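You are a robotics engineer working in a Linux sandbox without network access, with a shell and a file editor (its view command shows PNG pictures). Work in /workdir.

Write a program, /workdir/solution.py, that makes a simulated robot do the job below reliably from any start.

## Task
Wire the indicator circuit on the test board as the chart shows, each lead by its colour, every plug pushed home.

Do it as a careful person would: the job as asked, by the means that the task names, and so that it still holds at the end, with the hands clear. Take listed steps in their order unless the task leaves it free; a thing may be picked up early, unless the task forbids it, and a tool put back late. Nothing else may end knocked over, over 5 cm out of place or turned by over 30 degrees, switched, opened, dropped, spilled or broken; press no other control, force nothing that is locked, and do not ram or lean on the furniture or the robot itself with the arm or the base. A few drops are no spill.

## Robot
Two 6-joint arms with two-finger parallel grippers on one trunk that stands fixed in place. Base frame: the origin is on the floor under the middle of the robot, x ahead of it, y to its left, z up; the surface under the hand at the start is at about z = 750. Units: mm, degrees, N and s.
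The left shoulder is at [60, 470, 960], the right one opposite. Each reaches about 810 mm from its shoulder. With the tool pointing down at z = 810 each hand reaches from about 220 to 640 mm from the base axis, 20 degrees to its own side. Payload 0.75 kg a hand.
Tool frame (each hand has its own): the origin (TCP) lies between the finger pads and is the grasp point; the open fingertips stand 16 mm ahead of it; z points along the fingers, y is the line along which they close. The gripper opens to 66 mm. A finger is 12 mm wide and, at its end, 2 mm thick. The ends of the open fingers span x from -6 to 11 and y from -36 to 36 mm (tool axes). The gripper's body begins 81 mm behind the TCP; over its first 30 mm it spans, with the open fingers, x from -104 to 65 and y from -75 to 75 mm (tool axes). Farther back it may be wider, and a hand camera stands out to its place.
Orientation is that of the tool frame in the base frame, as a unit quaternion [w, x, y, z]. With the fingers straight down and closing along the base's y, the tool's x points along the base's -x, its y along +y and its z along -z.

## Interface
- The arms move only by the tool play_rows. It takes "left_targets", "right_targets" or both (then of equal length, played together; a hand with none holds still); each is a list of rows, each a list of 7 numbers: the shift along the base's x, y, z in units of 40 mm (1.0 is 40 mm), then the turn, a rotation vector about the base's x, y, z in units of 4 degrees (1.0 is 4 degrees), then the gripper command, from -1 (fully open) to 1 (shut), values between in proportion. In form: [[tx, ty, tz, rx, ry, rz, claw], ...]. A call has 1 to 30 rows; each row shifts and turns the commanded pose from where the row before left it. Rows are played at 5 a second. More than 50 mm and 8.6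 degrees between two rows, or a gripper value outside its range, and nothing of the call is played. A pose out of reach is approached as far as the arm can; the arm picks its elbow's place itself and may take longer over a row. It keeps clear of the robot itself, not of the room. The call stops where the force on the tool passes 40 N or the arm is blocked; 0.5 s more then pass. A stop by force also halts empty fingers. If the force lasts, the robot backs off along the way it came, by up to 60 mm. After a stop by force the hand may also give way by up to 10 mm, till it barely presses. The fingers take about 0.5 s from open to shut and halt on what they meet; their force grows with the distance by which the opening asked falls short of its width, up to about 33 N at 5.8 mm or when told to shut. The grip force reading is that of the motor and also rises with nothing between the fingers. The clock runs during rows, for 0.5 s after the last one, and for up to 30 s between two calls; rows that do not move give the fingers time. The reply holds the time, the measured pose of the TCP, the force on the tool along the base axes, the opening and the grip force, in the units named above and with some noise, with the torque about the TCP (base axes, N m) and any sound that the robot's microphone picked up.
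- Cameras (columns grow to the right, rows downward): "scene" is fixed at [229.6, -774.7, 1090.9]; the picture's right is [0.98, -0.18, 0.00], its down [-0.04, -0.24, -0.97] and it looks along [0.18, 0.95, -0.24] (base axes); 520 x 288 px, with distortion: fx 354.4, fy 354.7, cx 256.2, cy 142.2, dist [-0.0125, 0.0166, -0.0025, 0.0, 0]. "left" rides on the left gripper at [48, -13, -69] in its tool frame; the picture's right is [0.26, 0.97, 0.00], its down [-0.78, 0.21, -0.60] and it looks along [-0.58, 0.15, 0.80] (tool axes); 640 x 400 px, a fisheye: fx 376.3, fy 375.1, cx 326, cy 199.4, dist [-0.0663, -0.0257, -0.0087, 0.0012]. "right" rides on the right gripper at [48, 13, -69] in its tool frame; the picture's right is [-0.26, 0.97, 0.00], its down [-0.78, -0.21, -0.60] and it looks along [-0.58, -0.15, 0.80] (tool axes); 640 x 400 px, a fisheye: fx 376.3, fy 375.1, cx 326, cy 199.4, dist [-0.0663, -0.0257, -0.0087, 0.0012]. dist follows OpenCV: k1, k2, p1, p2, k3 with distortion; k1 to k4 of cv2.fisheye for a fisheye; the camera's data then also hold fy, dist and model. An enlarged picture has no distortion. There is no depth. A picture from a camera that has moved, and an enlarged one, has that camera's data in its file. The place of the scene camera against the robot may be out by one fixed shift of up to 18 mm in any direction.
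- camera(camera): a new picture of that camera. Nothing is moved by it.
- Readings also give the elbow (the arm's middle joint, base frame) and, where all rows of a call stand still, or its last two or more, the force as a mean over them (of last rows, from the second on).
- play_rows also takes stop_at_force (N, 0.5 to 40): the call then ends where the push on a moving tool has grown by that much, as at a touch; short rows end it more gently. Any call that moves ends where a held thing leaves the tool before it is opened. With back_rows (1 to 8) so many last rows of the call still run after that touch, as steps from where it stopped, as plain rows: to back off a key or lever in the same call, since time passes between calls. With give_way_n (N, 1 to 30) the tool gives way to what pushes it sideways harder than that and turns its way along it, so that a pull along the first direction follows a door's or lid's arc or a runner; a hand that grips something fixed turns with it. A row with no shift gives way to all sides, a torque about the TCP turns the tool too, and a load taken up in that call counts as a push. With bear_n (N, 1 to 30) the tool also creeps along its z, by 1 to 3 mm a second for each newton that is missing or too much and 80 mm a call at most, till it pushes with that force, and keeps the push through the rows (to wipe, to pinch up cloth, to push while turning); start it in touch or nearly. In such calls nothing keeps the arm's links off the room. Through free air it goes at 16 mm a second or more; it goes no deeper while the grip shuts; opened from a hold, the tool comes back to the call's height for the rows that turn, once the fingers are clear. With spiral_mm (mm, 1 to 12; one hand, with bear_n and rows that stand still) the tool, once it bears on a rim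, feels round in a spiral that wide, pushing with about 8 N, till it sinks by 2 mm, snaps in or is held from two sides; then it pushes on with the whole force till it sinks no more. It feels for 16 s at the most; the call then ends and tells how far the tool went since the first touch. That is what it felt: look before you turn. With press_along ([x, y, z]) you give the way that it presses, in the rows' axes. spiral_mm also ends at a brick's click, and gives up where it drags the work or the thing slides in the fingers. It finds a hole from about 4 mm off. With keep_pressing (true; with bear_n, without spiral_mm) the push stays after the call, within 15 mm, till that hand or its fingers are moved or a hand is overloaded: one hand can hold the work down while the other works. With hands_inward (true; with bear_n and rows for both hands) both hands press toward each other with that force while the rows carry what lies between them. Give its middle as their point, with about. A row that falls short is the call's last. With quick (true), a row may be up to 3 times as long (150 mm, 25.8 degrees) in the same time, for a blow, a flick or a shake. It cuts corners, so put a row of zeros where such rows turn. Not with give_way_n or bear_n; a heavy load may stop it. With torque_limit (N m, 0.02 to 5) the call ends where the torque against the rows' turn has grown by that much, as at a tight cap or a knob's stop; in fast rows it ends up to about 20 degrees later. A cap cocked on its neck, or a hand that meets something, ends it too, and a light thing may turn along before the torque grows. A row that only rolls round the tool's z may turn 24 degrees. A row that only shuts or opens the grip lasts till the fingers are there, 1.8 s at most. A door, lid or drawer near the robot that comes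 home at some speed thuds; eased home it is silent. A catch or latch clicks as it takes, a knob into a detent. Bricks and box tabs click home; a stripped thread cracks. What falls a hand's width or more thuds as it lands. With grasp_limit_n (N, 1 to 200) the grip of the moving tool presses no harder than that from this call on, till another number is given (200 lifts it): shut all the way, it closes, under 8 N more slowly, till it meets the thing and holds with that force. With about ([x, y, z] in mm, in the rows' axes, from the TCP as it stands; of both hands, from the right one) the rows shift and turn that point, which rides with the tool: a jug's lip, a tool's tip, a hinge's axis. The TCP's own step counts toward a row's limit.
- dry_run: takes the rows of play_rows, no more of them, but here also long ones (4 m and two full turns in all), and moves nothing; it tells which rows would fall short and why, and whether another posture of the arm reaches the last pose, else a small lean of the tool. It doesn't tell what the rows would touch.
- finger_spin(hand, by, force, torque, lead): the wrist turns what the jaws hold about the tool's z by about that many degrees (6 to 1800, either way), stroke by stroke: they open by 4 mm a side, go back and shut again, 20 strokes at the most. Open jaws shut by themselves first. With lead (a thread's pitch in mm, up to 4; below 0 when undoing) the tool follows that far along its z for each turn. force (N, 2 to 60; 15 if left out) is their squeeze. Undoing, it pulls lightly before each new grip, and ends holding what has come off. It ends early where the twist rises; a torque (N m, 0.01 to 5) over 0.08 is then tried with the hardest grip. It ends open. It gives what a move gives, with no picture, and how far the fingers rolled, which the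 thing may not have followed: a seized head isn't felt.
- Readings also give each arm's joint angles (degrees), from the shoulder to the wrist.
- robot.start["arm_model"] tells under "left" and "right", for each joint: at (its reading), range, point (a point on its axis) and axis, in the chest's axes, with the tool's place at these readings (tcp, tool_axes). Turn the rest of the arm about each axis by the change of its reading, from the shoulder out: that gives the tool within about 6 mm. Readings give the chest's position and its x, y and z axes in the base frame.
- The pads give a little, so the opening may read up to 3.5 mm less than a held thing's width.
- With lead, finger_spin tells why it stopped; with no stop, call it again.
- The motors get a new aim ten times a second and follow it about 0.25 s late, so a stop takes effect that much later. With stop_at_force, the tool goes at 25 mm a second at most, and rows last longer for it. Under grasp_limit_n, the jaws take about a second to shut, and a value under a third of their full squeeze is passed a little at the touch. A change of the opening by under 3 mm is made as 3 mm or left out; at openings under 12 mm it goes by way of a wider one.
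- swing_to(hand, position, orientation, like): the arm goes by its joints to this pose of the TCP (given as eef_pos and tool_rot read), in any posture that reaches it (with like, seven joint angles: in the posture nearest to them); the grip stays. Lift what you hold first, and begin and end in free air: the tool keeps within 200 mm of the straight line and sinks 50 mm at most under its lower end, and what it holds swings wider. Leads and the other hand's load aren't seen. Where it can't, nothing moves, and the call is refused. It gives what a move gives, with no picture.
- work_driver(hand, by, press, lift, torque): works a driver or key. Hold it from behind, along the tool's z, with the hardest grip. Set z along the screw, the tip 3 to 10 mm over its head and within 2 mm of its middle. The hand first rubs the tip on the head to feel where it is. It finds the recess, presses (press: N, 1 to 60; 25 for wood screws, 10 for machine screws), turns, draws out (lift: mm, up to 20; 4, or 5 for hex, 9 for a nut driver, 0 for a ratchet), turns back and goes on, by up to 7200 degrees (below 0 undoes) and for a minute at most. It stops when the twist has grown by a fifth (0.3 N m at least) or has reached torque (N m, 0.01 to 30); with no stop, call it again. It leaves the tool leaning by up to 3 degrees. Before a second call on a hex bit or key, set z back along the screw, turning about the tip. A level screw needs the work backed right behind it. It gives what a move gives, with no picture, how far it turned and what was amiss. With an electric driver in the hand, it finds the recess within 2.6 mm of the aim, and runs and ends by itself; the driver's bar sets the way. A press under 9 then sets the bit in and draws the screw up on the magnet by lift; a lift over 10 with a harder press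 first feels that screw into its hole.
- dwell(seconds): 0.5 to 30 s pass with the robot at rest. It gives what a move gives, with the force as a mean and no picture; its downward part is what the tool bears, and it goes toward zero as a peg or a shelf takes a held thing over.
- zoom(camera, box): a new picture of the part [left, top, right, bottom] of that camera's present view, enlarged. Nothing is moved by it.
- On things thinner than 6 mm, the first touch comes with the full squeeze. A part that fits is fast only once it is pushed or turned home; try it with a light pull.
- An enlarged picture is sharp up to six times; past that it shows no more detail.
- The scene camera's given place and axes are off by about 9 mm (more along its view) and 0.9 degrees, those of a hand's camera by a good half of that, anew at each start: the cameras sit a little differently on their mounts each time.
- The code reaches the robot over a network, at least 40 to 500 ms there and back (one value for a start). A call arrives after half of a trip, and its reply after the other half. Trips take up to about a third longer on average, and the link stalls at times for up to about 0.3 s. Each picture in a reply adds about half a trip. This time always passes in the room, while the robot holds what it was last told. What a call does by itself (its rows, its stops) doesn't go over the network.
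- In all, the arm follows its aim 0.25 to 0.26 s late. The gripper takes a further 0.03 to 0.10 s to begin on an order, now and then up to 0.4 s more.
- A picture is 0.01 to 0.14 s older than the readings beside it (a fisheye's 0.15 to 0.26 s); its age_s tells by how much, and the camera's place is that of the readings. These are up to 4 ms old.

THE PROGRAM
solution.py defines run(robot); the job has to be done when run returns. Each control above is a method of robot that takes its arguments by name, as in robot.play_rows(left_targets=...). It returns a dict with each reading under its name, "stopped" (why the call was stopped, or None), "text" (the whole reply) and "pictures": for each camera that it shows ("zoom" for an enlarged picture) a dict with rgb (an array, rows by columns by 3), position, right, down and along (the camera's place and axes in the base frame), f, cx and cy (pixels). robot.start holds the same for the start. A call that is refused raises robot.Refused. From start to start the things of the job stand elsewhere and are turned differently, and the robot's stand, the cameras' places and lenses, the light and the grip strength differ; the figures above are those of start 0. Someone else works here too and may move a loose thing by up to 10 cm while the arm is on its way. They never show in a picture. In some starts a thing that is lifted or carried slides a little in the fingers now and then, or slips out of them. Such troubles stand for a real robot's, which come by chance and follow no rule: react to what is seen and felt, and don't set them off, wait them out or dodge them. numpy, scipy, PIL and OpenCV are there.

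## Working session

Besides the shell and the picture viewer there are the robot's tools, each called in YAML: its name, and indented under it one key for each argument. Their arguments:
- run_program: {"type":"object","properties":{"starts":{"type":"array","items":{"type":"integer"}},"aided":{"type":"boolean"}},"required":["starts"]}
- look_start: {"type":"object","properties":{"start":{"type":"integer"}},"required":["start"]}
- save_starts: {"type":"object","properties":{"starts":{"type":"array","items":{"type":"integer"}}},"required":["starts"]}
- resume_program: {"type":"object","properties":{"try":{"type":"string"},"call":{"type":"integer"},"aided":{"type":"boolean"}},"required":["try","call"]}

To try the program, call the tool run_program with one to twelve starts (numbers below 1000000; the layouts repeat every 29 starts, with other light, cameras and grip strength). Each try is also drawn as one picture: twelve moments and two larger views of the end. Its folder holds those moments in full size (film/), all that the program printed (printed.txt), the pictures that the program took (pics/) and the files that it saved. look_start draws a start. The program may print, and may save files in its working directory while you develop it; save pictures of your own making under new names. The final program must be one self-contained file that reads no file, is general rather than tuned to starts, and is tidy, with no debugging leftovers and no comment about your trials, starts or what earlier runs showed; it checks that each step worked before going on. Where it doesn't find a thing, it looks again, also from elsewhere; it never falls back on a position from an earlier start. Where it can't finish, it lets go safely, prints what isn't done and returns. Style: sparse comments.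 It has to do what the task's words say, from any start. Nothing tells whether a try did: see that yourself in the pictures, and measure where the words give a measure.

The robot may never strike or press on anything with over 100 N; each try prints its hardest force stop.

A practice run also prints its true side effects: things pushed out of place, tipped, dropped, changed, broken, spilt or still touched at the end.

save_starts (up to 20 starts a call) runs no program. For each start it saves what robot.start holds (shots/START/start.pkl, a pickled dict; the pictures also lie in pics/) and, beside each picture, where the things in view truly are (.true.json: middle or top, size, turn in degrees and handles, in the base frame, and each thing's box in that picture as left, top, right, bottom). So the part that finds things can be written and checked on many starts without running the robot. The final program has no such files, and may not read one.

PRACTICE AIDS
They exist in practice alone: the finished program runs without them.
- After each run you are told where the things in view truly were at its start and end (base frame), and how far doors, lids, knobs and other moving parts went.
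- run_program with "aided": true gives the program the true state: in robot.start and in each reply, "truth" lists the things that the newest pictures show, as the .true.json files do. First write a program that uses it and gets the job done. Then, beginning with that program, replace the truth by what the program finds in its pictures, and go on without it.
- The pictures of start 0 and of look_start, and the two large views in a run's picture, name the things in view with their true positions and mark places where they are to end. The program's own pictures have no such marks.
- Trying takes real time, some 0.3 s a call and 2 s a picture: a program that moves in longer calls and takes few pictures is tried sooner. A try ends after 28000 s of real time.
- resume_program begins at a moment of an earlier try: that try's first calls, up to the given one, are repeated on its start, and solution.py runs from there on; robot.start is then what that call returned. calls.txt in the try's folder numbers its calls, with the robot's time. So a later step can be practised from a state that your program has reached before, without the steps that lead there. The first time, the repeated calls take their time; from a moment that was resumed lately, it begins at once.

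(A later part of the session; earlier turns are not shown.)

```bash
cd /workdir && cat src/a_geom.py src/e_kin.py src/f_rig.py
```

```text
from collections import namedtuple

import numpy as np
import cv2
from scipy.spatial.transform import Rotation

UP, STILL = np.array([0.0, 0.0, 1.0]), np.zeros(3)
TABLE = 750.0


# ---------------------------------------------------------------- geometry

def unit(v):
    v = np.asarray(v, float)
    return v / np.maximum(np.linalg.norm(v, axis=-1, keepdims=True), 1e-12)


def turn(vector):
    return Rotation.from_rotvec(vector, degrees=True).as_matrix()


def turn_of(R):
    return Rotation.from_matrix(R).as_rotvec(degrees=True)


def rot_z(angle):
    c, s = np.cos(np.radians(angle)), np.sin(np.radians(angle))
    return np.array([[c, -s, 0], [s, c, 0], [0, 0, 1.0]])


def rot_y(angle):
    c, s = np.cos(np.radians(angle)), np.sin(np.radians(angle))
    return np.array([[c, 0, s], [0, 1.0, 0], [-s, 0, c]])


def frame(R=None, p=None):
    T = np.eye(4)
    if R is not None:
        T[:3, :3] = R
    if p is not None:
        T[:3, 3] = p
    return T


def inverse(T):
    return frame(T[:3, :3].T, -T[:3, :3].T @ T[:3, 3])


def apply(T, points):
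    return np.asarray(points, float) @ T[:3, :3].T + T[:3, 3]


def shifted(T, by):
    return frame(T[:3, :3], T[:3, 3] + by)


def heading(v):
    return float(np.degrees(np.arctan2(v[1], v[0])))


def angle_between(a, b):
    return float(np.degrees(np.arccos(np.clip(unit(a) @ unit(b), -1, 1))))


def wrap(angle):
    return (angle + 180.0) % 360.0 - 180.0


def aligning(a, b):
    """The least rotation that takes direction a to direction b."""
    return turn(unit(np.cross(a, b)) * angle_between(a, b))


def attitude(azimuth, lean, roll=0.0):
    """Tool orientation leaning from straight down toward an azimuth; roll 0 has the camera underneath."""
    return rot_z(azimuth) @ rot_y(180.0 - lean) @ rot_z(roll)


# ---------------------------------------------------------------- pictures

class View:
    """A picture with its lens, the camera's frame and a mask of what the fingers hide."""

    def __init__(self, picture):
        self.rgb = np.asarray(picture["rgb"])
        u, _, vt = np.linalg.svd(np.array([picture["right"], picture["down"], picture["along"]], float).T)
        self.pose = frame(u @ vt, picture["position"])
        self.focal = np.array([picture["f"], picture.get("fy", picture["f"])], float)
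        self.centre = np.array([picture["cx"], picture["cy"]], float)
        self.model = picture.get("model")
        self.dist = np.array(picture.get("dist", np.zeros(5)), float)
        self.size = np.array(self.rgb.shape[1::-1])
        self.scale = self.focal[0] / 376
        self.hidden = np.zeros(self.rgb.shape[:2], np.float32)

    def project(self, points):
        x, y, z = np.moveaxis(np.asarray(points, float), -1, 0)
        k = self.dist
        if self.model == "fisheye":
            r = np.maximum(np.hypot(x, y), 1e-9)
            t = np.arctan2(r, z)
            s = np.minimum(t, 1.15) ** 2
            gain = t * (1 + s * (k[0] + s * (k[1] + s * (k[2] + s * k[3])))) / r
            u, v = x * gain, y * gain
        else:
            u, v = x / np.maximum(z, 1e-3), y / np.maximum(z, 1e-3)
            if self.model is not None:
                s = np.minimum(u * u + v * v, 2.0)
                gain = 1 + s * (k[0] + s * (k[1] + s * k[4]))
                u, v = (u * gain + 2 * k[2] * u * v + k[3] * (s + 2 * u * u),
                        v * gain + k[2] * (s + 2 * v * v) + 2 * k[3] * u * v)
        return np.stack([u, v], -1) * self.focal + self.centre

    def rays(self, pixels):
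        d = (np.asarray(pixels, float) - self.centre) / self.focal
        if self.model != "fisheye":
            return unit(np.concatenate([d, np.ones_like(d[..., :1])], -1))
        bent = np.maximum(np.linalg.norm(d, axis=-1, keepdims=True), 1e-9)
        t, k = bent, self.dist
        for _ in range(12):
            s = np.minimum(t, 1.15) ** 2
            t = bent / (1 + s * (k[0] + s * (k[1] + s * (k[2] + s * k[3]))))
        return np.concatenate([d / bent * np.sin(t), np.cos(t)], -1)

    def inside(self, pixels, margin=2.0):
        return np.all((pixels >= margin) & (pixels <= self.size - 1 - margin), -1)

    def pixels(self, points):
        return self.project(apply(inverse(self.pose), points))

    def shows(self, pixels, margin=2.0):
        return self.inside(pixels, margin) & (sample(self.hidden, pixels) < 0.5)


def sample(image, pixels):
    grid = np.ascontiguousarray(pixels, np.float32).reshape(-1, pixels.shape[-2], 2)
    values = cv2.remap(image, grid, None, cv2.INTER_LINEAR, borderMode=cv2.BORDER_REPLICATE)
    return values.reshape(pixels.shape[:-1] + image.shape[2:])


def blur(image, sigma):
    return cv2.GaussianBlur(np.asarray(image, np.float32), (0, 0), sigma)
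from d_plug import *

# ---------------------------------------------------------------- arm kinematics

UPPER_ARM, FOREARM, HAND, BEND = 305.85, 300.0, 199.7, 11.23
LOWEST = np.array([-175.0, -104.0, 2.0, -175.0, -105.0, -175.0])
HIGHEST = np.array([175.0, 70.0, 178.0, 175.0, 126.0, 175.0])


def shoulder_of(side):
    return np.array([60.0, -470.0 * side, 960.0])


def chain(side, q):
    """Elbow, wrist and tool frame at joint angles q; side is 1 for the right arm, -1 for the left."""
    base = rot_z(side * q[0])
    forearm = base @ rot_y(q[1] + q[2])
    R = forearm @ rot_z(side * q[3]) @ rot_y(q[4]) @ rot_z(side * q[5])
    elbow = shoulder_of(side) + UPPER_ARM * (base @ rot_y(q[1] + BEND))[:, 2]
    wrist = elbow + FOREARM * forearm[:, 2]
    return elbow, wrist, frame(R, wrist + HAND * R[:, 2])


def joints_for(side, T):
    """Joint angles that give tool frame T, elbow up and wrist bent forward; the arm is stretched if T is too far."""
    w = T[:3, 3] - HAND * T[:3, 2] - shoulder_of(side)
    span = np.clip(np.linalg.norm(w), 60.0, UPPER_ARM + FOREARM - 0.01)
    pitch = angle_between(UP, w)
    upper = np.degrees(np.arccos((UPPER_ARM ** 2 + span ** 2 - FOREARM ** 2) / (2 * UPPER_ARM * span)))
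    lower = np.degrees(np.arccos((FOREARM ** 2 + span ** 2 - UPPER_ARM ** 2) / (2 * FOREARM * span)))
    M = (rot_z(heading(w)) @ rot_y(pitch + lower)).T @ T[:3, :3]
    return np.array([side * heading(w), pitch - upper - BEND, upper + lower + BEND, side * heading(M[:, 2]),
                     angle_between(UP, M[:, 2]), side * heading([-M[2, 0], M[2, 1]])])


def jacobian(side, q, point=None):
    """Rows: shift of a point of the hand (the TCP if none is given) and turn, per degree of each joint."""
    elbow, wrist, T = chain(side, q)
    base = rot_z(side * q[0])
    forearm = base @ rot_y(q[1] + q[2])
    axes = np.array([side * UP, base[:, 1], base[:, 1], side * forearm[:, 2],
                     (forearm @ rot_z(side * q[3]))[:, 1], side * T[:3, 2]])
    origins = np.array([shoulder_of(side), shoulder_of(side), elbow, wrist, wrist, wrist])
    point = T[:3, 3] if point is None else point
    return np.hstack([np.radians(np.cross(axes, point - origins)), axes]).T
from e_kin import *

# ---------------------------------------------------------------- room for the hand

# Boxes in the board's frame: base plate, modules, the parts behind them, chart.
FIXTURES = np.array([[[-42, -227, -45], [110, 227, -28]], [[-29, -216, -45], [29, 216, 0]],
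                     [[40, -227, -45], [112, 227, 60]], [[115, -245, -45], [330, 245, 330]]], float)
STANDING_PLUG = np.array([[-7, -7, 0], [7, 7, 48]], float)
# Where the plugged leads arch over the sockets.
ARCHES = np.array([[-30, -210, 0], [40, 210, 110]], float)


def spaced(a, b, count):
    return np.linspace(np.array(a, float), np.array(b, float), count)


def hand_points(width):
    """Points on the hand in the tool frame, and how many of the first ones belong to the fingers."""
    y = width / 2
    fingers = [spaced([x0, y + y0, 16], [x1, y + y1, -14], 6)
               for x0, x1 in ((-1.4, -12.1), (8.6, 14.4)) for y0, y1 in ((0, 0), (2, 16))]
    fingers += [spaced([x0, y + y0, -14], [x1, y + y1, -52], 5)
                for x0, x1 in ((-12.1, -24), (14.4, 26)) for y0, y1 in ((0, 0), (16, 27))]
    body = [spaced([x, 0, -81], [x, 75, -81], 6) for x in (-32, 32)]
    body += [spaced([x, 0, z], [x, 30, z], 3) for x, z in ((66, -72), (66, -105), (-104, -92), (-104, -135), (-70, -90))]
    body += [spaced([x, side, -120], [x, side, -230], 3) for x, side in ((-48, 20), (48, 20), (0, 52))]
    fingers, body = (np.concatenate(part + [p * [1, -1, 1] for p in part]) for part in (fingers, body))
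    return np.concatenate([fingers, body]), len(fingers)


def box_distance(points, boxes):
    gaps = np.maximum(boxes[:, 0] - points[:, None], points[:, None] - boxes[:, 1])
    return (np.linalg.norm(np.maximum(gaps, 0), axis=2) + np.minimum(gaps.max(2), 0)).min(1)


# ---------------------------------------------------------------- the robot

# Per arm the readings are off by six joint offsets and a small shift and turn of the hand.
READING_DOUBT = [2, 2, 2, 3.5, 2.5, 3.5, 1.5, 1.5, 1.5, 0.7, 0.7, 0.7]
# Half the band within which friction holds each joint while its command moves.
SLACK = np.array([0.1, 0.55, 0.42, 0.1, 0.05, 0.15])
# N m for each degree by which a joint trails its command.
STIFFNESS = np.array([1.2, 3.6, 3.9, 0.5, 1.2, 0.4])


class Stopped(Exception):
    """A move ended early: the hand met something or lost its load."""


class Rig:
    """The robot, with a running estimate of the board's place and of both arms' reading errors."""

    def __init__(self, robot):
        self.robot, self.reply = robot, robot.start
        self.state = np.r_[480.0, 0.0, SOCKET_HEIGHT, np.zeros(25)]
        self.doubt = np.diag(np.square([200, 200, 0.5, 20] + 2 * READING_DOUBT))
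        self.seated = {}
        self.arms = [Arm(self, "right", slice(4, 16)), Arm(self, "left", slice(16, 28))]

    def board(self, state=None):
        state = self.state if state is None else state
        return frame(rot_z(state[3]), state[:3])

    def socket(self, index):
        return apply(self.board(), SOCKETS[index])

    def learn(self, arm, q, sighting, gate=40.0):
        """Kalman step on a sighting of the board at joint readings q; False if it is too far from belief."""
        def misfit(state):
            T = inverse(arm.placed(q, state) @ arm.mount) @ self.board(state)
            return np.r_[apply(sighting.frame, sighting.pivot) - apply(T, sighting.pivot),
                         turn_of(sighting.frame[:3, :3] @ T[:3, :3].T)]

        noise = 4 * np.linalg.inv(sighting.information) + np.diag(np.repeat([0.7, 0.6], 3) ** 2)
        state = self.state
        for _ in range(3):
            miss = misfit(state)
            H = np.zeros((6, len(state)))
            for i in np.r_[0:4, arm.errors]:
                H[:, i] = (miss - misfit(state + 0.01 * np.eye(len(state))[i])) / 0.01
            surprise = miss + H @ (state - self.state)
            weight = np.linalg.inv(H @ self.doubt @ H.T + noise)
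            gain = self.doubt @ H.T @ weight
            state = self.state + gain @ surprise
        if surprise @ weight @ surprise > gate:
            return False
        self.state, self.doubt = state, self.doubt - gain @ H @ self.doubt
        self.doubt[arm.errors, arm.errors] += np.diag(np.square(READING_DOUBT)) * 2e-4
        arm.trim = np.eye(4)
        return True

    def clearance(self, poses, width, load=None, boxes=()):
        """Least distance of the hand and its load from the board, and of all but the fingers from the table."""
        points, fingers = hand_points(width)
        if load is not None:
            points = np.concatenate([load.at(np.linspace(TAIL, TIP, 6)), points])
            fingers += 6
        placed = np.array([apply(T, points) for T in poses])
        boxes = np.array([*FIXTURES, *boxes, *(SOCKETS[i] + STANDING_PLUG for i in self.seated)])
        room = box_distance(apply(inverse(self.board()), placed.reshape(-1, 3)), boxes)
        return min(room.min(), placed[:, fingers:, 2].min() - TABLE)


class Arm:
    def __init__(self, rig, name, errors):
        self.rig, self.name, self.errors = rig, name, errors
        self.side = 1 if name == "right" else -1
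        self.command = self.read()
        self.lens = View(rig.reply["pictures"][name])
        self.mount = inverse(self.read()) @ self.lens.pose
        self.grip = -1.0
        self.drift, self.push = np.zeros(6), STILL
        self.trim = np.eye(4)
        self.load = None

    def reading(self, name):
        return self.rig.reply[f"{self.name}_{name}"]

    def read(self):
        w, *xyz = self.reading("tool_rot")
        return frame(Rotation.from_quat([*xyz, w]).as_matrix(), self.reading("eef_pos"))

    def joints(self):
        return joints_for(self.side, self.read())

    def width(self):
        return max(float(self.reading("gripper_width")), 0.0)

    def hand_error(self, state):
        e = state[self.errors]
        return frame(turn(e[9:]), e[6:9])

    def placed(self, q, state=None):
        """Where the tool truly is when the joints read q."""
        state = self.rig.state if state is None else state
        return chain(self.side, q + state[self.errors][:6])[2] @ self.hand_error(state)

    def pose(self):
        return self.placed(self.joints()) @ self.trim

    def aim(self, T):
        """The joint readings at which the tool truly is at T."""
        state = self.rig.state
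        return joints_for(self.side, T @ inverse(self.hand_error(state) @ self.trim)) - state[self.errors][:6]

    def margin(self, T):
        """Degrees left before a joint limit, a stretched elbow or a straight wrist."""
        q = self.aim(T)
        return min(np.min(q - LOWEST), np.min(HIGHEST - q), q[2] - 24, q[4] - 8)

    # ---- pictures

    def picture(self, box=None):
        robot = self.rig.robot
        if box is None:
            return View(robot.camera(camera=self.name)["pictures"][self.name])
        return View(robot.zoom(camera=self.name, box=[int(v) for v in box])["pictures"]["zoom"])

    def locate(self, view):
        view.pose = self.pose() @ self.mount
        view.hidden = finger_mask(view, self.mount, self.width())
        return view

    def look(self, box=None):
        return self.locate(self.picture(box))

    # ---- moves

    def play(self, commands, still=1, **options):
        rows = []
        for T in commands:
            shift, spin = T[:3, 3] - self.command[:3, 3], turn_of(T[:3, :3] @ self.command[:3, :3].T)
            count = int(max(np.linalg.norm(shift) / 40, np.linalg.norm(spin) / 8)) + 1
            rows += [np.r_[shift / 40 / count, spin / 4 / count, self.grip].tolist()] * count
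            self.command = T
        rows += [[0.0] * 6 + [self.grip]] * still
        for first in range(0, len(rows), 30):
            self.rig.reply = self.rig.robot.play_rows(**{self.name + "_targets": rows[first:first + 30]}, **options)
            if self.rig.reply["stopped"]:
                self.command, self.drift, self.push = self.read(), np.zeros(6), STILL
                raise Stopped(self.rig.reply["stopped"])

    def sag(self):
        """How far the joints trail their commands, apart from friction."""
        return wrap(joints_for(self.side, self.command) - self.joints()) - SLACK * self.drift

    def leading(self, q, trend):
        """The command for joint angles q that leads each joint through its friction the way it is going."""
        self.drift = np.clip(self.drift + trend, -1, 1)
        return chain(self.side, q + SLACK * self.drift)[2]

    def follow(self, path, sag=None):
        """Plays a path of joint readings."""
        sag = self.sag() if sag is None else sag
        self.push = STILL
        steps = np.diff(np.vstack([self.joints(), path]), axis=0)
        self.play([self.leading(q + sag, step / 0.15) for q, step in zip(path, steps)])

    def slide(self, goal, sag=None):
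        """Straight to a pose."""
        start = self.pose()
        shift, spin = goal[:3, 3] - start[:3, 3], turn_of(goal[:3, :3] @ start[:3, :3].T)
        count = int(max(np.linalg.norm(shift) / 10, np.linalg.norm(spin) / 4)) + 1
        self.follow([self.aim(frame(turn(spin * t) @ start[:3, :3], start[:3, 3] + shift * t))
                     for t in np.linspace(0, 1, count + 1)[1:]], sag)

    def bear(self, point, sag, shift=STILL, force=STILL, spin=STILL):
        """Shifts a point of the hand a little, sparing the sticky elbow; then turns about it and pushes with a force."""
        error = self.rig.state[self.errors][:6]
        last = self.joints() + error
        J = jacobian(self.side, last, apply(chain(self.side, last)[2], point))
        nimble = np.linalg.pinv(np.vstack([J[:3], 0.3 * J[3:]]) * [1, 1, 0, 1, 1, 1])[:, :3]
        T = chain(self.side, last + nimble @ shift)[2]
        count = int(max(np.linalg.norm(force - self.push) / 4, np.linalg.norm(spin))) + 1
        self.drift[2] = 0.0
        commands = []
        for t in np.linspace(0, 1, count + 1):
            q, push = joints_for(self.side, nudged(T, np.r_[STILL, t * spin], point)), (1 - t) * self.push + t * force
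            strain = np.degrees(0.001) * (push @ J[:3]) / STIFFNESS
            commands.append(self.leading(q - error + sag + strain, (q - last + nimble @ unit(push)) / 0.06))
            last = q
        self.push = force
        self.play(commands)

    def at(self, point):
        return apply(self.pose(), point)

    def settle(self, point, target):
        """Brings a point of the hand to a place in the air a few mm away."""
        for _ in range(5):
            miss = target - self.at(point)
            if np.linalg.norm(miss[:2]) < 1.0 and abs(miss[2]) < 1.5:
                break
            self.bear(point, self.sag(), miss)

    def route(self, goal):
        """Joint readings along the lowest way to a pose that keeps clear of the board and the table."""
        start = self.pose()
        a, b = self.aim(start), self.aim(goal)
        count = int(max(np.abs(a - b).max() / 3.5, np.linalg.norm(goal[:3, 3] - start[:3, 3]) / 15)) + 4
        t = np.linspace(0, 1, count + 1)[1:]
        t = 0.5 * t + 0.25 * (1 - np.cos(np.pi * t))
        swept = [self.placed(a + s * (b - a)) @ self.trim for s in t]
        line = start[:3, 3] + np.outer(t, goal[:3, 3] - start[:3, 3])
        bump = np.clip(np.minimum(t, 1 - t) / 0.3, 0, 1)
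        wanted = min(22.0, self.room([start]) - 2, self.room([goal]) - 2)
        lowest = min(start[2, 3], goal[2, 3]) - 3
        best = None
        for rise in (0, 20, 45, 80, 130):
            for straight in (1.0, 0.5, 0.0):
                poses = [shifted(T, straight * (p - T[:3, 3]) + rise * k * UP) for T, p, k in zip(swept, line, bump)]
                path = np.array([self.aim(T) for T in poses])
                smooth = np.abs(np.diff(np.vstack([a, path]), axis=0)).max() < 14
                fault = (max(wanted - self.room(poses), 0) + max(lowest - min(T[2, 3] for T in poses), 0)
                         + 5 * max(min(self.margin(start), 0) - 3 - min(map(self.margin, poses)), 0) + 100 * (not smooth))
                if fault == 0:
                    return path
                if best is None or fault < best[0]:
                    best = fault, path
        return best[1]

    def room(self, poses):
        return self.rig.clearance(poses, self.width(), self.load, [ARCHES] if self.rig.seated else [])

    def travel(self, goal):
        self.trim = np.eye(4)
        self.follow(self.route(goal))

    def open_to(self, width):
        grip = float(np.clip(1 - width / 33.0, -1, 1))
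        if grip != self.grip:
            self.grip, self.load = grip, None
            self.play([], 3)

    def shut(self):
        self.grip = 1.0
        self.play([], 4)

    def rest(self):
        return frame(attitude(0, 0), [260, -330 * self.side, 1050])

    def park(self):
        self.travel(self.rest())

    def parked(self):
        return np.linalg.norm(self.pose()[:3, 3] - self.rest()[:3, 3]) < 50
```

```bash
cd /workdir && cat src/g_sight.py src/c_board.py src/b_fit.py
```

```text
from f_rig import *

# ---------------------------------------------------------------- looking round

# Chart: the terminals' dots in the board's frame.
DOTS = SOCKETS * [1, 100 / 112, 1] + [182.5, 0, 156]
# A direction in the camera's frame that the fingers leave free.
CLEAR_GAZE = unit([0.0, -0.3, 1.0])
WIDE, NARROW = 66.0, 23.0
# A plug whose barrel is this near to its socket is home; short of the last tight stretch it stands 4 mm proud.
HOME = 1.6


class Unfinished(Exception):
    """A step failed in a way that calls for another look or another way."""


def search_board(views, guess, reach, yaws, heights, taken=(), count=4):
    fits = [Sighting(views, T, [10, 3], [8, 5, 3, 2, 1.5], taken)
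            for T in board_candidates(views[0], guess, reach, yaws, heights, count)]
    return max(fits, key=lambda sighting: sighting.merit, default=None)


def sight_board(arm, views, spread=(4, 1.5)):
    """Fits the board near where it is believed to be and learns from it; None if it doesn't show well."""
    rig = arm.rig
    sighting = Sighting(views, rig.board(), spread, [7, 5, 3, 2, 1.5, 1.2], list(rig.seated))
    if sighting.matched < 0.7 * sighting.expected:
        other = search_board(views, rig.board(), (22, 22), (-4, 0, 4), (-12, -6, 0, 6, 12), list(rig.seated), 2)
        if other is not None and other.merit > sighting.merit:
            sighting = other
    if not (sighting.sound and rig.learn(arm, arm.joints(), sighting)):
        return None
    for view in views:
        arm.locate(view)
    return sighting


def gazing(arm, target, distance, R, gaze=CLEAR_GAZE):
    """The tool frame of orientation R from which the camera has a target along a gaze of its own."""
    return frame(R, target - R @ apply(arm.mount, gaze * distance))


def feasible(arm, poses, width=WIDE, margin=3.0, room=20.0):
    return min(map(arm.margin, poses)) > margin and arm.rig.clearance(poses, width) > room


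def view_board(arm, guess, turned=0.0):
    """Takes the hand to where its camera has the row of modules in view."""
    for aside in np.arange(70, 260, 30):
        target = apply(guess, [0, -aside * arm.side, 0])
        T = gazing(arm, target, 330, attitude(heading(guess[:3, 0]) + turned * arm.side, 4))
        if arm.margin(T) > 3:
            break
    arm.travel(T)
    return arm.picture()


def find_board(rig):
    """Finds the board with each hand's camera, and each camera's place on its hand."""
    firsts = {arm: (View(rig.robot.start["pictures"][arm.name]), arm.width(), arm.pose()) for arm in rig.arms}
    for arm in rig.arms:
        arm.park()
    known = False
    for arm in rig.arms:
        first, width, pose = firsts[arm]
        views = [(first, width), (arm.picture(), arm.width())]
        mount = fit_mount(views, arm.mount)[0]
        first.pose, first.hidden = pose @ mount, finger_mask(first, mount, width)
        if not known:
            rough = search_board([first], rig.board(), (130, 190), range(-15, 16, 3), (-10, 2, 14, 26))
            if rough is not None and rough.sound:
                T = first.pose @ rough.frame
                rig.state[[0, 1, 3]] = T[0, 3], T[1, 3], heading(T[:3, 0])
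        for shift, turned in ((0, 0), (-40, 15), (40, -10), (0, 30)):
            view = view_board(arm, shifted(rig.board(), [shift, 0, 0]), turned)
            views.append((view, arm.width()))
            arm.mount = fit_mount(views, mount)[0]
            reach = (44, 50) if known else (90, 150)
            sighting = search_board([arm.locate(view)], rig.board(), reach, range(-12, 13, 3), (-20, -8, 4, 16, 28), count=5)
            if sighting is not None and sighting.sound and rig.learn(arm, arm.joints(), sighting):
                break
        else:
            raise Unfinished("the test board was not found")
        known = True
        arm.park()


def read_chart(rig):
    """The pair of sockets for each colour, from the coloured dots at the chart's terminals."""
    votes = np.zeros((len(DOTS), len(COLOURS)))
    patch = np.array([[0.3 * z, y, z] for y in np.arange(-12, 12.1) for z in np.arange(-14, 12.1)])
    for turned, lean in ((8, 46), (20, 54), (0, 40)):
        for arm in rig.arms:
            for aside in np.arange(80, 260, 30):
                target = apply(rig.board(), [0, -aside * arm.side, 0])
                T = frame(attitude(turned * arm.side, lean), target + [-75, 0, 125])
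                if feasible(arm, [T]):
                    break
            arm.travel(T)
            view = arm.look()
            sight_board(arm, [view])
            rgb, px = balanced(view), view.pixels(apply(rig.board(), DOTS[:, None] + patch))
            for k, colour in enumerate(COLOURS):
                votes[:, k] += np.sum(sample(colour_mask(rgb, colour), px) * view.shows(px), 1)
            arm.park()
        ranked = np.sort(votes, 1)
        pairs = {colour: np.flatnonzero(votes.argmax(1) == k).tolist() for k, colour in enumerate(COLOURS)}
        if all(len(pair) == 2 for pair in pairs.values()) and np.all(ranked[:, -1] > 2 * ranked[:, -2] + 25):
            return pairs
    raise Unfinished("the chart could not be read")


def overlook(arm, target, azimuths, distance=290.0):
    """A reachable pose from which the camera looks straight down on a place; None if there is none."""
    for azimuth in azimuths:
        T = gazing(arm, target, distance, attitude(azimuth, 22, 180))
        if feasible(arm, [T]):
            return T
    return None


def use(rig, arm):
    """Clears the other arm out of this one's way."""
    for other in rig.arms:
        if other is not arm and not other.parked():
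            other.park()


def loose_plugs(rig, view, colour):
    def likely(point):
        x, y, z = apply(inverse(rig.board()), point)
        return point[2] < TABLE + 110 and not (x > 112 and abs(y) < 250)

    def seated(plug):
        sight = unit(plug.centre - view.pose[:3, 3])
        return any(np.linalg.norm(np.cross(rig.socket(i) + FACE * UP - plug.centre, sight)) < 15
                   for i, other in rig.seated.items() if other == colour)

    return [plug for plug in find_plugs(view, colour, likely)
            if TABLE - 25 < plug.centre[2] < TABLE + 110 and not seated(plug)]


def merged(plugs):
    """The surest of each cluster of finds."""
    kept = []
    for plug in sorted(plugs, key=lambda plug: -plug.quality):
        if all(np.linalg.norm((plug.centre - other.centre)[:2]) > 30 for other in kept):
            kept.append(plug)
    return kept


def survey(rig, wanted, hints=()):
    """Looks down on the hinted places, then along the table, till it has so many loose plugs of each colour."""
    def row(x, first, azimuths):
        return [(apply(rig.board(), [x, y, TABLE - SOCKET_HEIGHT]), azimuths) for y in np.arange(first, 401, 100)]

    found = {colour: [] for colour in wanted}
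    hinted = [(np.array([min(x, rig.state[0] - 120), y, TABLE]), (90, 60, 120, 30, 0)) for x, y, _ in hints]
    for stops in (hinted + row(-150, -300, (90, 60, 120)), row(-70, -250, (60, 30, 0)), row(-230, -250, (120, 90, 150))):
        for target, azimuths in stops:
            for arm in sorted(rig.arms, key=lambda arm: (arm.parked(), arm.side * target[1])):
                T = overlook(arm, target, np.multiply(azimuths, arm.side))
                if T is not None and arm.side * target[1] < 200:
                    break
            else:
                continue
            use(rig, arm)
            arm.open_to(WIDE)
            arm.travel(T)
            view = arm.look()
            sight_board(arm, [view])
            found = {colour: merged(plugs + loose_plugs(rig, view, colour)) for colour, plugs in found.items()}
            if all(sum(plug.quality > 0.8 for plug in found[colour]) >= count for colour, count in wanted.items()):
                break
        if all(len(found[colour]) >= count for colour, count in wanted.items()):
            break
    return {colour: found[colour][:count] for colour, count in wanted.items()}


def take_bearings(arm, box):
    """Reckons the hand from a look at the board; gives an enlarged view and whether the board showed."""
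    rig = arm.rig
    views = [arm.look(), arm.look(box)]
    sighting = sight_board(arm, views)
    SEEN[0] = sighting  #D
    if sighting is not None:
        arm.trim = inverse(arm.placed(arm.joints())) @ rig.board() @ inverse(arm.mount @ sighting.frame)
    return arm.locate(views[1]), sighting is not None


def box_round(arm, point, size):
    """The part of the hand camera's view that is so many mm wide round a place."""
    x = apply(inverse(arm.pose() @ arm.mount), point)
    half = float(np.clip(0.5 * size * arm.lens.focal[0] / np.linalg.norm(x), 60, 150))
    middle = np.clip(arm.lens.project(x), half, arm.lens.size - half)
    return [*(middle - half), *(middle + half)]


def standing_gap(view, colour, socket):
    """How far the plug in a socket is from home; None if no plug of that colour shows there."""
    plug = fit_standing(view, colour, socket)
    log('stands', DBG['n'], colour, (plug.at(FACE) - socket).round(1), round(plug.quality, 2), tp(colour, socket))  #D
    return plug.at(FACE)[2] - socket[2] if plug.quality > 0.5 else None


def inspect_socket(rig, index, colour):
    """The gap of the plug in a socket, from as many sides as it takes to see it home; None if it is empty."""
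    target, gaps = rig.socket(index) + 12 * UP, []
    for turned, lean in ((10, 40), (-15, 46), (35, 34)):
        for arm in sorted(rig.arms, key=lambda arm: arm.side * target[1]):
            T = gazing(arm, target, 190, attitude(rig.state[3] + turned * arm.side, lean))
            if feasible(arm, [T]):
                use(rig, arm)
                arm.open_to(WIDE)
                arm.travel(T)
                view, sighted = take_bearings(arm, box_round(arm, target, 110))
                gap = standing_gap(view, colour, rig.socket(index))
                if gap is not None and sighted and gap < HOME:
                    return gap
                gaps += [] if gap is None else [gap]
                break
    return float(np.median(gaps)) if gaps else None
from b_fit import *

# ---------------------------------------------------------------- the fingers in the hand camera

# Outline of the +y finger near its end in the tool frame, y counted from its pad.
FINGER_EDGE = np.array([[14.4, 15.9, -14], [8.6, 1.8, 16], [8.6, -0.2, 16], [-1.4, -0.2, 16], [-12.1, 3.0, -14]])
FINGER_ROOT = np.array([[26, 1, -37], [24, 22, -38], [25, 1, -56], [22, 27, -56], [-24, 6, -44], [-24, 25, -50]])


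def finger_outline(width):
    points, tangents, outward = [], [], []
    for side in (1, -1):
        corners = (FINGER_EDGE + [0, width / 2, 0]) * [1, side, 1]
        for i, count, out in ((0, 16, (1, side, 0)), (2, 6, (0, -side, 0)), (3, 16, (0, -side, 0))):
            edge = corners[i + 1] - corners[i]
            points.append(corners[i] + (np.arange(count)[:, None] + 0.5) / count * edge)
            tangents.append(np.tile(unit(edge), (count, 1)))
            outward.append(np.tile(out, (count, 1)))
    return [np.concatenate(part).astype(float) for part in (points, tangents, outward)]


def finger_mask(view, mount, width, margin=4):
    """Where the fingers hide the scene; mount is the camera's frame in the tool frame."""
    mask = np.zeros(view.rgb.shape[:2], np.uint8)
    corners = np.concatenate([FINGER_EDGE, FINGER_ROOT]) + [0, width / 2, 0]
    share = np.linspace(0, 1, 5)[:, None, None, None]
    body = (share * corners[:, None] + (1 - share) * corners[None]).reshape(-1, 3)
    for side in (1, -1):
        px = view.project(apply(inverse(mount), body * [1, side, 1]))
        cv2.fillConvexPoly(mask, cv2.convexHull(np.clip(px, -8000, 8000).astype(np.int32)), 1)
    size = 2 * int(margin * view.scale) + 1
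    return cv2.dilate(mask, np.ones((size, size), np.uint8)).astype(np.float32)


def fit_mount(views, mount):
    """The camera's true frame in the tool frame, from the fingers' outlines in (view, opening) pairs."""
    traces = []
    for view, width in views:
        points, tangents, outward = finger_outline(width)

        def shape(x, points=points, tangents=tangents, outward=outward):
            T = inverse(shifted(mount, mount[:3, :3] @ x))
            return apply(T, points), tangents @ T[:3, :3].T, outward @ T[:3, :3].T, np.ones(len(points))

        dark = -np.log(blur(view.rgb.max(2), 0.8) + 25)
        traces.append(Trace(view, dark, shape, 0.25, scale=view.scale))
    grid = np.stack(np.meshgrid(np.arange(-11, 11.1), np.arange(-11, 11.1), np.arange(-18, 18.1, 2)), -1).reshape(-1, 3)
    merit = np.zeros(len(grid))
    for trace in traces:
        points, tangents, outward, _ = (part[::2] for part in trace.shape(np.zeros(3)))
        normal = outline_in(trace.view, points, tangents, outward)[1] * 4 * trace.scale
        px = trace.view.project(points - grid[:, None])
        merit += np.clip(sample(trace.image, px - normal) - sample(trace.image, px + normal), -0.5, 0.5).mean(1)
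    x, _ = fit(traces, grid[merit.argmax()], [8, 8, 12], [5, 3, 2, 1.5])
    return shifted(mount, mount[:3, :3] @ x), min(trace.share() for trace in traces)


# ---------------------------------------------------------------- the test board

# Board frame: origin amid the row of sockets on the white tops, x toward the chart, y to the left.
TOP_WIDTH, TOP_DEPTH, TOP_PLATE, PITCH, PAIR, RING = 94.6, 56.6, 1.2, 112.0, 48.0, 6.6
SOCKET_HEIGHT = 793.0
MODULES = np.array([1.5, 0.5, -0.5, -1.5]) * PITCH
SOCKETS = np.array([[0.0, y + side * PAIR / 2, 0.0] for y in MODULES for side in (1, -1)])


def board_outline():
    points, outward, ring = [], [], []
    for y in MODULES:
        for normal, half, other, count in (((1, 0, 0), TOP_DEPTH, TOP_WIDTH, 22), ((0, 1, 0), TOP_WIDTH, TOP_DEPTH, 14)):
            for n in (np.array(normal, float), -np.array(normal, float)):
                along = np.linspace(-1, 1, count)[:, None] * (other / 2 - 3) * np.cross(UP, n)
                points.append([0, y, 0] + n * half / 2 + along)
                outward.append(np.tile(n, (count, 1)))
                ring += [-1] * count
    angles = np.linspace(0, 2 * np.pi, 24, endpoint=False)
    radial = np.stack([np.cos(angles), np.sin(angles), 0 * angles], 1)
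    for index, socket in enumerate(SOCKETS):
        points.append(socket + RING * radial + 0.25 * UP)
        outward.append(-radial)
        ring += [index] * len(angles)
    return np.concatenate(points), np.concatenate(outward), np.array(ring)


BOARD_POINTS, BOARD_OUTWARD, BOARD_RING = board_outline()


def board_shape(T, taken=()):
    """The white tops' rims and the free sockets' rings, for the board at T in the camera's frame."""
    facing = np.sum((inverse(T)[:3, 3] - BOARD_POINTS) * BOARD_OUTWARD, 1) > 0
    points = BOARD_POINTS - np.outer(facing & (BOARD_RING < 0), TOP_PLATE * UP)
    R = T[:3, :3]
    return apply(T, points), np.cross(UP, BOARD_OUTWARD) @ R.T, BOARD_OUTWARD @ R.T, 1.0 - np.isin(BOARD_RING, taken)


def board_pattern(yaw, cell):
    x, y = np.meshgrid(np.arange(-110, 110.1, cell), np.arange(-230, 230.1, cell), indexing="ij")
    u, v = (np.stack([x, y, 0 * x], -1) @ rot_z(yaw))[..., :2].transpose(2, 0, 1)
    v = np.abs(v[..., None] - MODULES).min(-1)
    depth = np.minimum(TOP_DEPTH / 2 - np.abs(u), TOP_WIDTH / 2 - v)
    ring = np.hypot(u, v - PAIR / 2)
    lettered = ((u < -10) & (v < 25) & (depth > 2)) | ((u > 10) & (np.abs(v - PAIR / 2) < 11))
    white = (depth > 0) & ~lettered & (ring > RING)
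    dark = ((depth < 0) & (depth > -9)) * 1.0 + (ring < RING) * 3.0
    return (white / white.sum() - dark / dark.sum()).astype(np.float32)


def board_candidates(view, guess, reach, yaws, heights, count):
    """Coarse matches of the board's pattern round a guess of its frame, best first."""
    cell = 2.0
    x, y = np.meshgrid(np.arange(-110 - reach[0], 110.1 + reach[0], cell),
                       np.arange(-230 - reach[1], 230.1 + reach[1], cell), indexing="ij")
    white = blur(view.rgb.min(2), 1.2 * view.scale)
    patterns = [board_pattern(yaw, cell) for yaw in yaws]
    found = []
    for z in heights:
        px = view.pixels(apply(guess, np.stack([x, y, z + 0 * x], -1)))
        seen = view.shows(px)
        if seen.sum() < 200:
            continue
        plan = sample(white, px)
        level = np.percentile(plan[seen], 90)
        plan = (np.clip((plan / (level + 1) - 0.6) / 0.25, -1, 1) * seen).astype(np.float32)
        for yaw, pattern in zip(yaws, patterns):
            merit = cv2.matchTemplate(plan, pattern, cv2.TM_CCORR)
            for i, j in np.argwhere(merit == cv2.dilate(merit, np.ones((15, 15)))):
                found.append((merit[i, j], i * cell - reach[0], j * cell - reach[1], z, yaw))
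    chosen = []
    for _, *place, yaw in sorted(found, reverse=True):
        if all(np.hypot(place[0] - other[0], place[1] - other[1]) > 12 for other, _ in chosen):
            chosen.append((place, yaw))
        if len(chosen) == count:
            break
    return [guess @ frame(rot_z(yaw), place) for place, yaw in chosen]


class Sighting:
    """The board's frame in the camera's, fitted to views from one place; taken sockets show no ring."""

    def __init__(self, views, guess, spread, reaches, taken=()):
        T = inverse(views[0].pose) @ guess
        self.pivot = SOCKETS[unit(apply(T, SOCKETS))[:, 2].argmax()]
        self.traces = []
        for view in views:
            white = blur(view.rgb.min(2), 0.7)
            self.traces.append(Trace(view, white, lambda x: board_shape(nudged(T, x, self.pivot), taken),
                                     0.15 * np.percentile(white, 95), scale=view.scale, hidden=view.hidden))
        x, self.information = fit(self.traces, np.zeros(6), np.repeat(spread, 3), reaches)
        self.frame = nudged(T, x, self.pivot)
        self.matched = sum(trace.matched().sum() for trace in self.traces)
        self.expected = sum(trace.seen.sum() for trace in self.traces)
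        self.merit = self.matched - 0.45 * self.expected
        self.sound = self.matched > 45 and self.merit > 0
from a_geom import *


# ---------------------------------------------------------------- outline fitting

def outline_in(view, points, tangents, outward):
    """Pixels and outward picture normals of an outline given in the camera's frame."""
    px, ahead, out = view.project(np.stack([points, points + 0.05 * tangents, points + 0.05 * outward]))
    normal = unit((ahead - px)[:, ::-1] * [1, -1])
    normal *= np.where(np.sum(normal * (out - px), 1) < 0, -1.0, 1.0)[:, None]
    return px, normal


def find_edges(image, px, normal, reach, signed):
    """Offset along each normal of the likeliest edge (brighter inside where signed), and its strength."""
    step = 0.5 if reach < 10 else 1.0
    span = 2 if reach < 20 else 3
    count = int(np.ceil(reach / step)) + 1
    s = np.arange(-count - span, count + span + 1) * step
    grid = px[:, None] + s[None, :, None] * normal[:, None]
    side = normal[:, None, ::-1] * [1, -1]
    profile = (sample(image, grid - side) + sample(image, grid) + sample(image, grid + side)) / 3
    drop = profile[:, :-2 * span] - profile[:, 2 * span:]
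    if drop.ndim == 3:
        drop = np.linalg.norm(drop, axis=2)
    elif not signed:
        drop = np.abs(drop)
    s = s[span:-span]
    left, mid, right = drop[:, :-2], drop[:, 1:-1], drop[:, 2:]
    merit = np.where((mid >= left) & (mid > right), mid * np.exp(-0.7 * (s[1:-1] / reach) ** 2), 0.0)
    best = merit.argmax(1)
    rows = np.arange(len(px))
    a, b, c = left[rows, best], mid[rows, best], right[rows, best]
    offset = s[1:-1][best] + step * np.clip(0.5 * (a - c) / np.minimum(a - 2 * b + c, -1e-6), -0.5, 0.5)
    return offset, np.where(merit[rows, best] > 0, b, 0.0)


class Trace:
    """One outline to be matched in one picture; shape(x) gives points, tangents, outward directions, weights."""

    def __init__(self, view, image, shape, contrast, signed=True, scale=1.0, hidden=None):
        self.view, self.image, self.shape = view, image, shape
        self.contrast, self.signed, self.scale, self.hidden = contrast, signed, scale, hidden

    def measure(self, x, reach):
        points, tangents, outward, weight = self.shape(x)
        self.px, self.normal = outline_in(self.view, points, tangents, outward)
        self.seen = weight * (self.view.inside(self.px, 3) & (points[:, 2] > 5))
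        if self.hidden is not None:
            self.seen = self.seen * (sample(self.hidden, self.px[None])[0] < 0.5)
        self.offset, strength = find_edges(self.image, self.px, self.normal, max(reach * self.scale, 1.5), self.signed)
        self.weight = self.seen * np.clip(1.5 * strength / self.contrast - 0.5, 0, 1)

    def moved(self, x):
        return np.sum((self.view.project(self.shape(x)[0]) - self.px) * self.normal, 1)

    def step(self, x, gap):
        """Mean drop of the image across the outline."""
        points, tangents, outward, weight = self.shape(x)
        px, normal = outline_in(self.view, points, tangents, outward)
        inner, outer = sample(self.image, np.stack([px - gap * self.scale * normal, px + gap * self.scale * normal]))
        return float(np.mean(weight * self.view.inside(px) * np.clip((inner - outer) / self.contrast, -3, 3)))

    def matched(self, tolerance=1.2):
        return self.weight * (np.abs(self.offset) < tolerance * max(self.scale, 1.0))

    def share(self, tolerance=1.2):
        return float(self.matched(tolerance).sum() / max(self.seen.sum(), 1e-6))


def fit(traces, x, spread, reaches, prior=None):
    """Robust least squares of outlines on picture edges; x is held to the prior within spread."""
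    x = np.array(x, float)
    prior = x.copy() if prior is None else np.asarray(prior, float)
    stiffness = np.diag(1.0 / np.square(spread))
    information = stiffness
    for reach in reaches:
        for trace in traces:
            trace.measure(x, reach)
        J = np.concatenate([np.stack([t.moved(x + 0.02 * e) for e in np.eye(len(x))], 1) / (0.02 * t.scale)
                            for t in traces])
        offset = np.concatenate([t.offset / t.scale for t in traces])
        weight = np.concatenate([t.weight for t in traces])
        change = np.zeros(len(x))
        for tolerance in np.maximum(reach * np.array([0.6, 0.4, 0.25, 0.18, 0.18]), 0.3):
            w = weight / (1 + ((offset - J @ change) / tolerance) ** 2) ** 2 / (1.5 * tolerance) ** 2
            information = J.T @ (J * w[:, None]) + stiffness
            change = np.linalg.solve(information, J.T @ (w * offset) + stiffness @ (prior - x))
        x += change
    for trace in traces:
        trace.measure(x, 2.0)
    return x, information


def nudged(T, x, about=(0.0, 0.0, 0.0)):
    """Frame T shifted by x[:3] and turned by x[3:6] about one of its own points."""
    pivot = apply(T, about)
    R = turn(x[3:6])
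    return frame(R @ T[:3, :3], R @ (T[:3, 3] - pivot) + pivot + x[:3])
```

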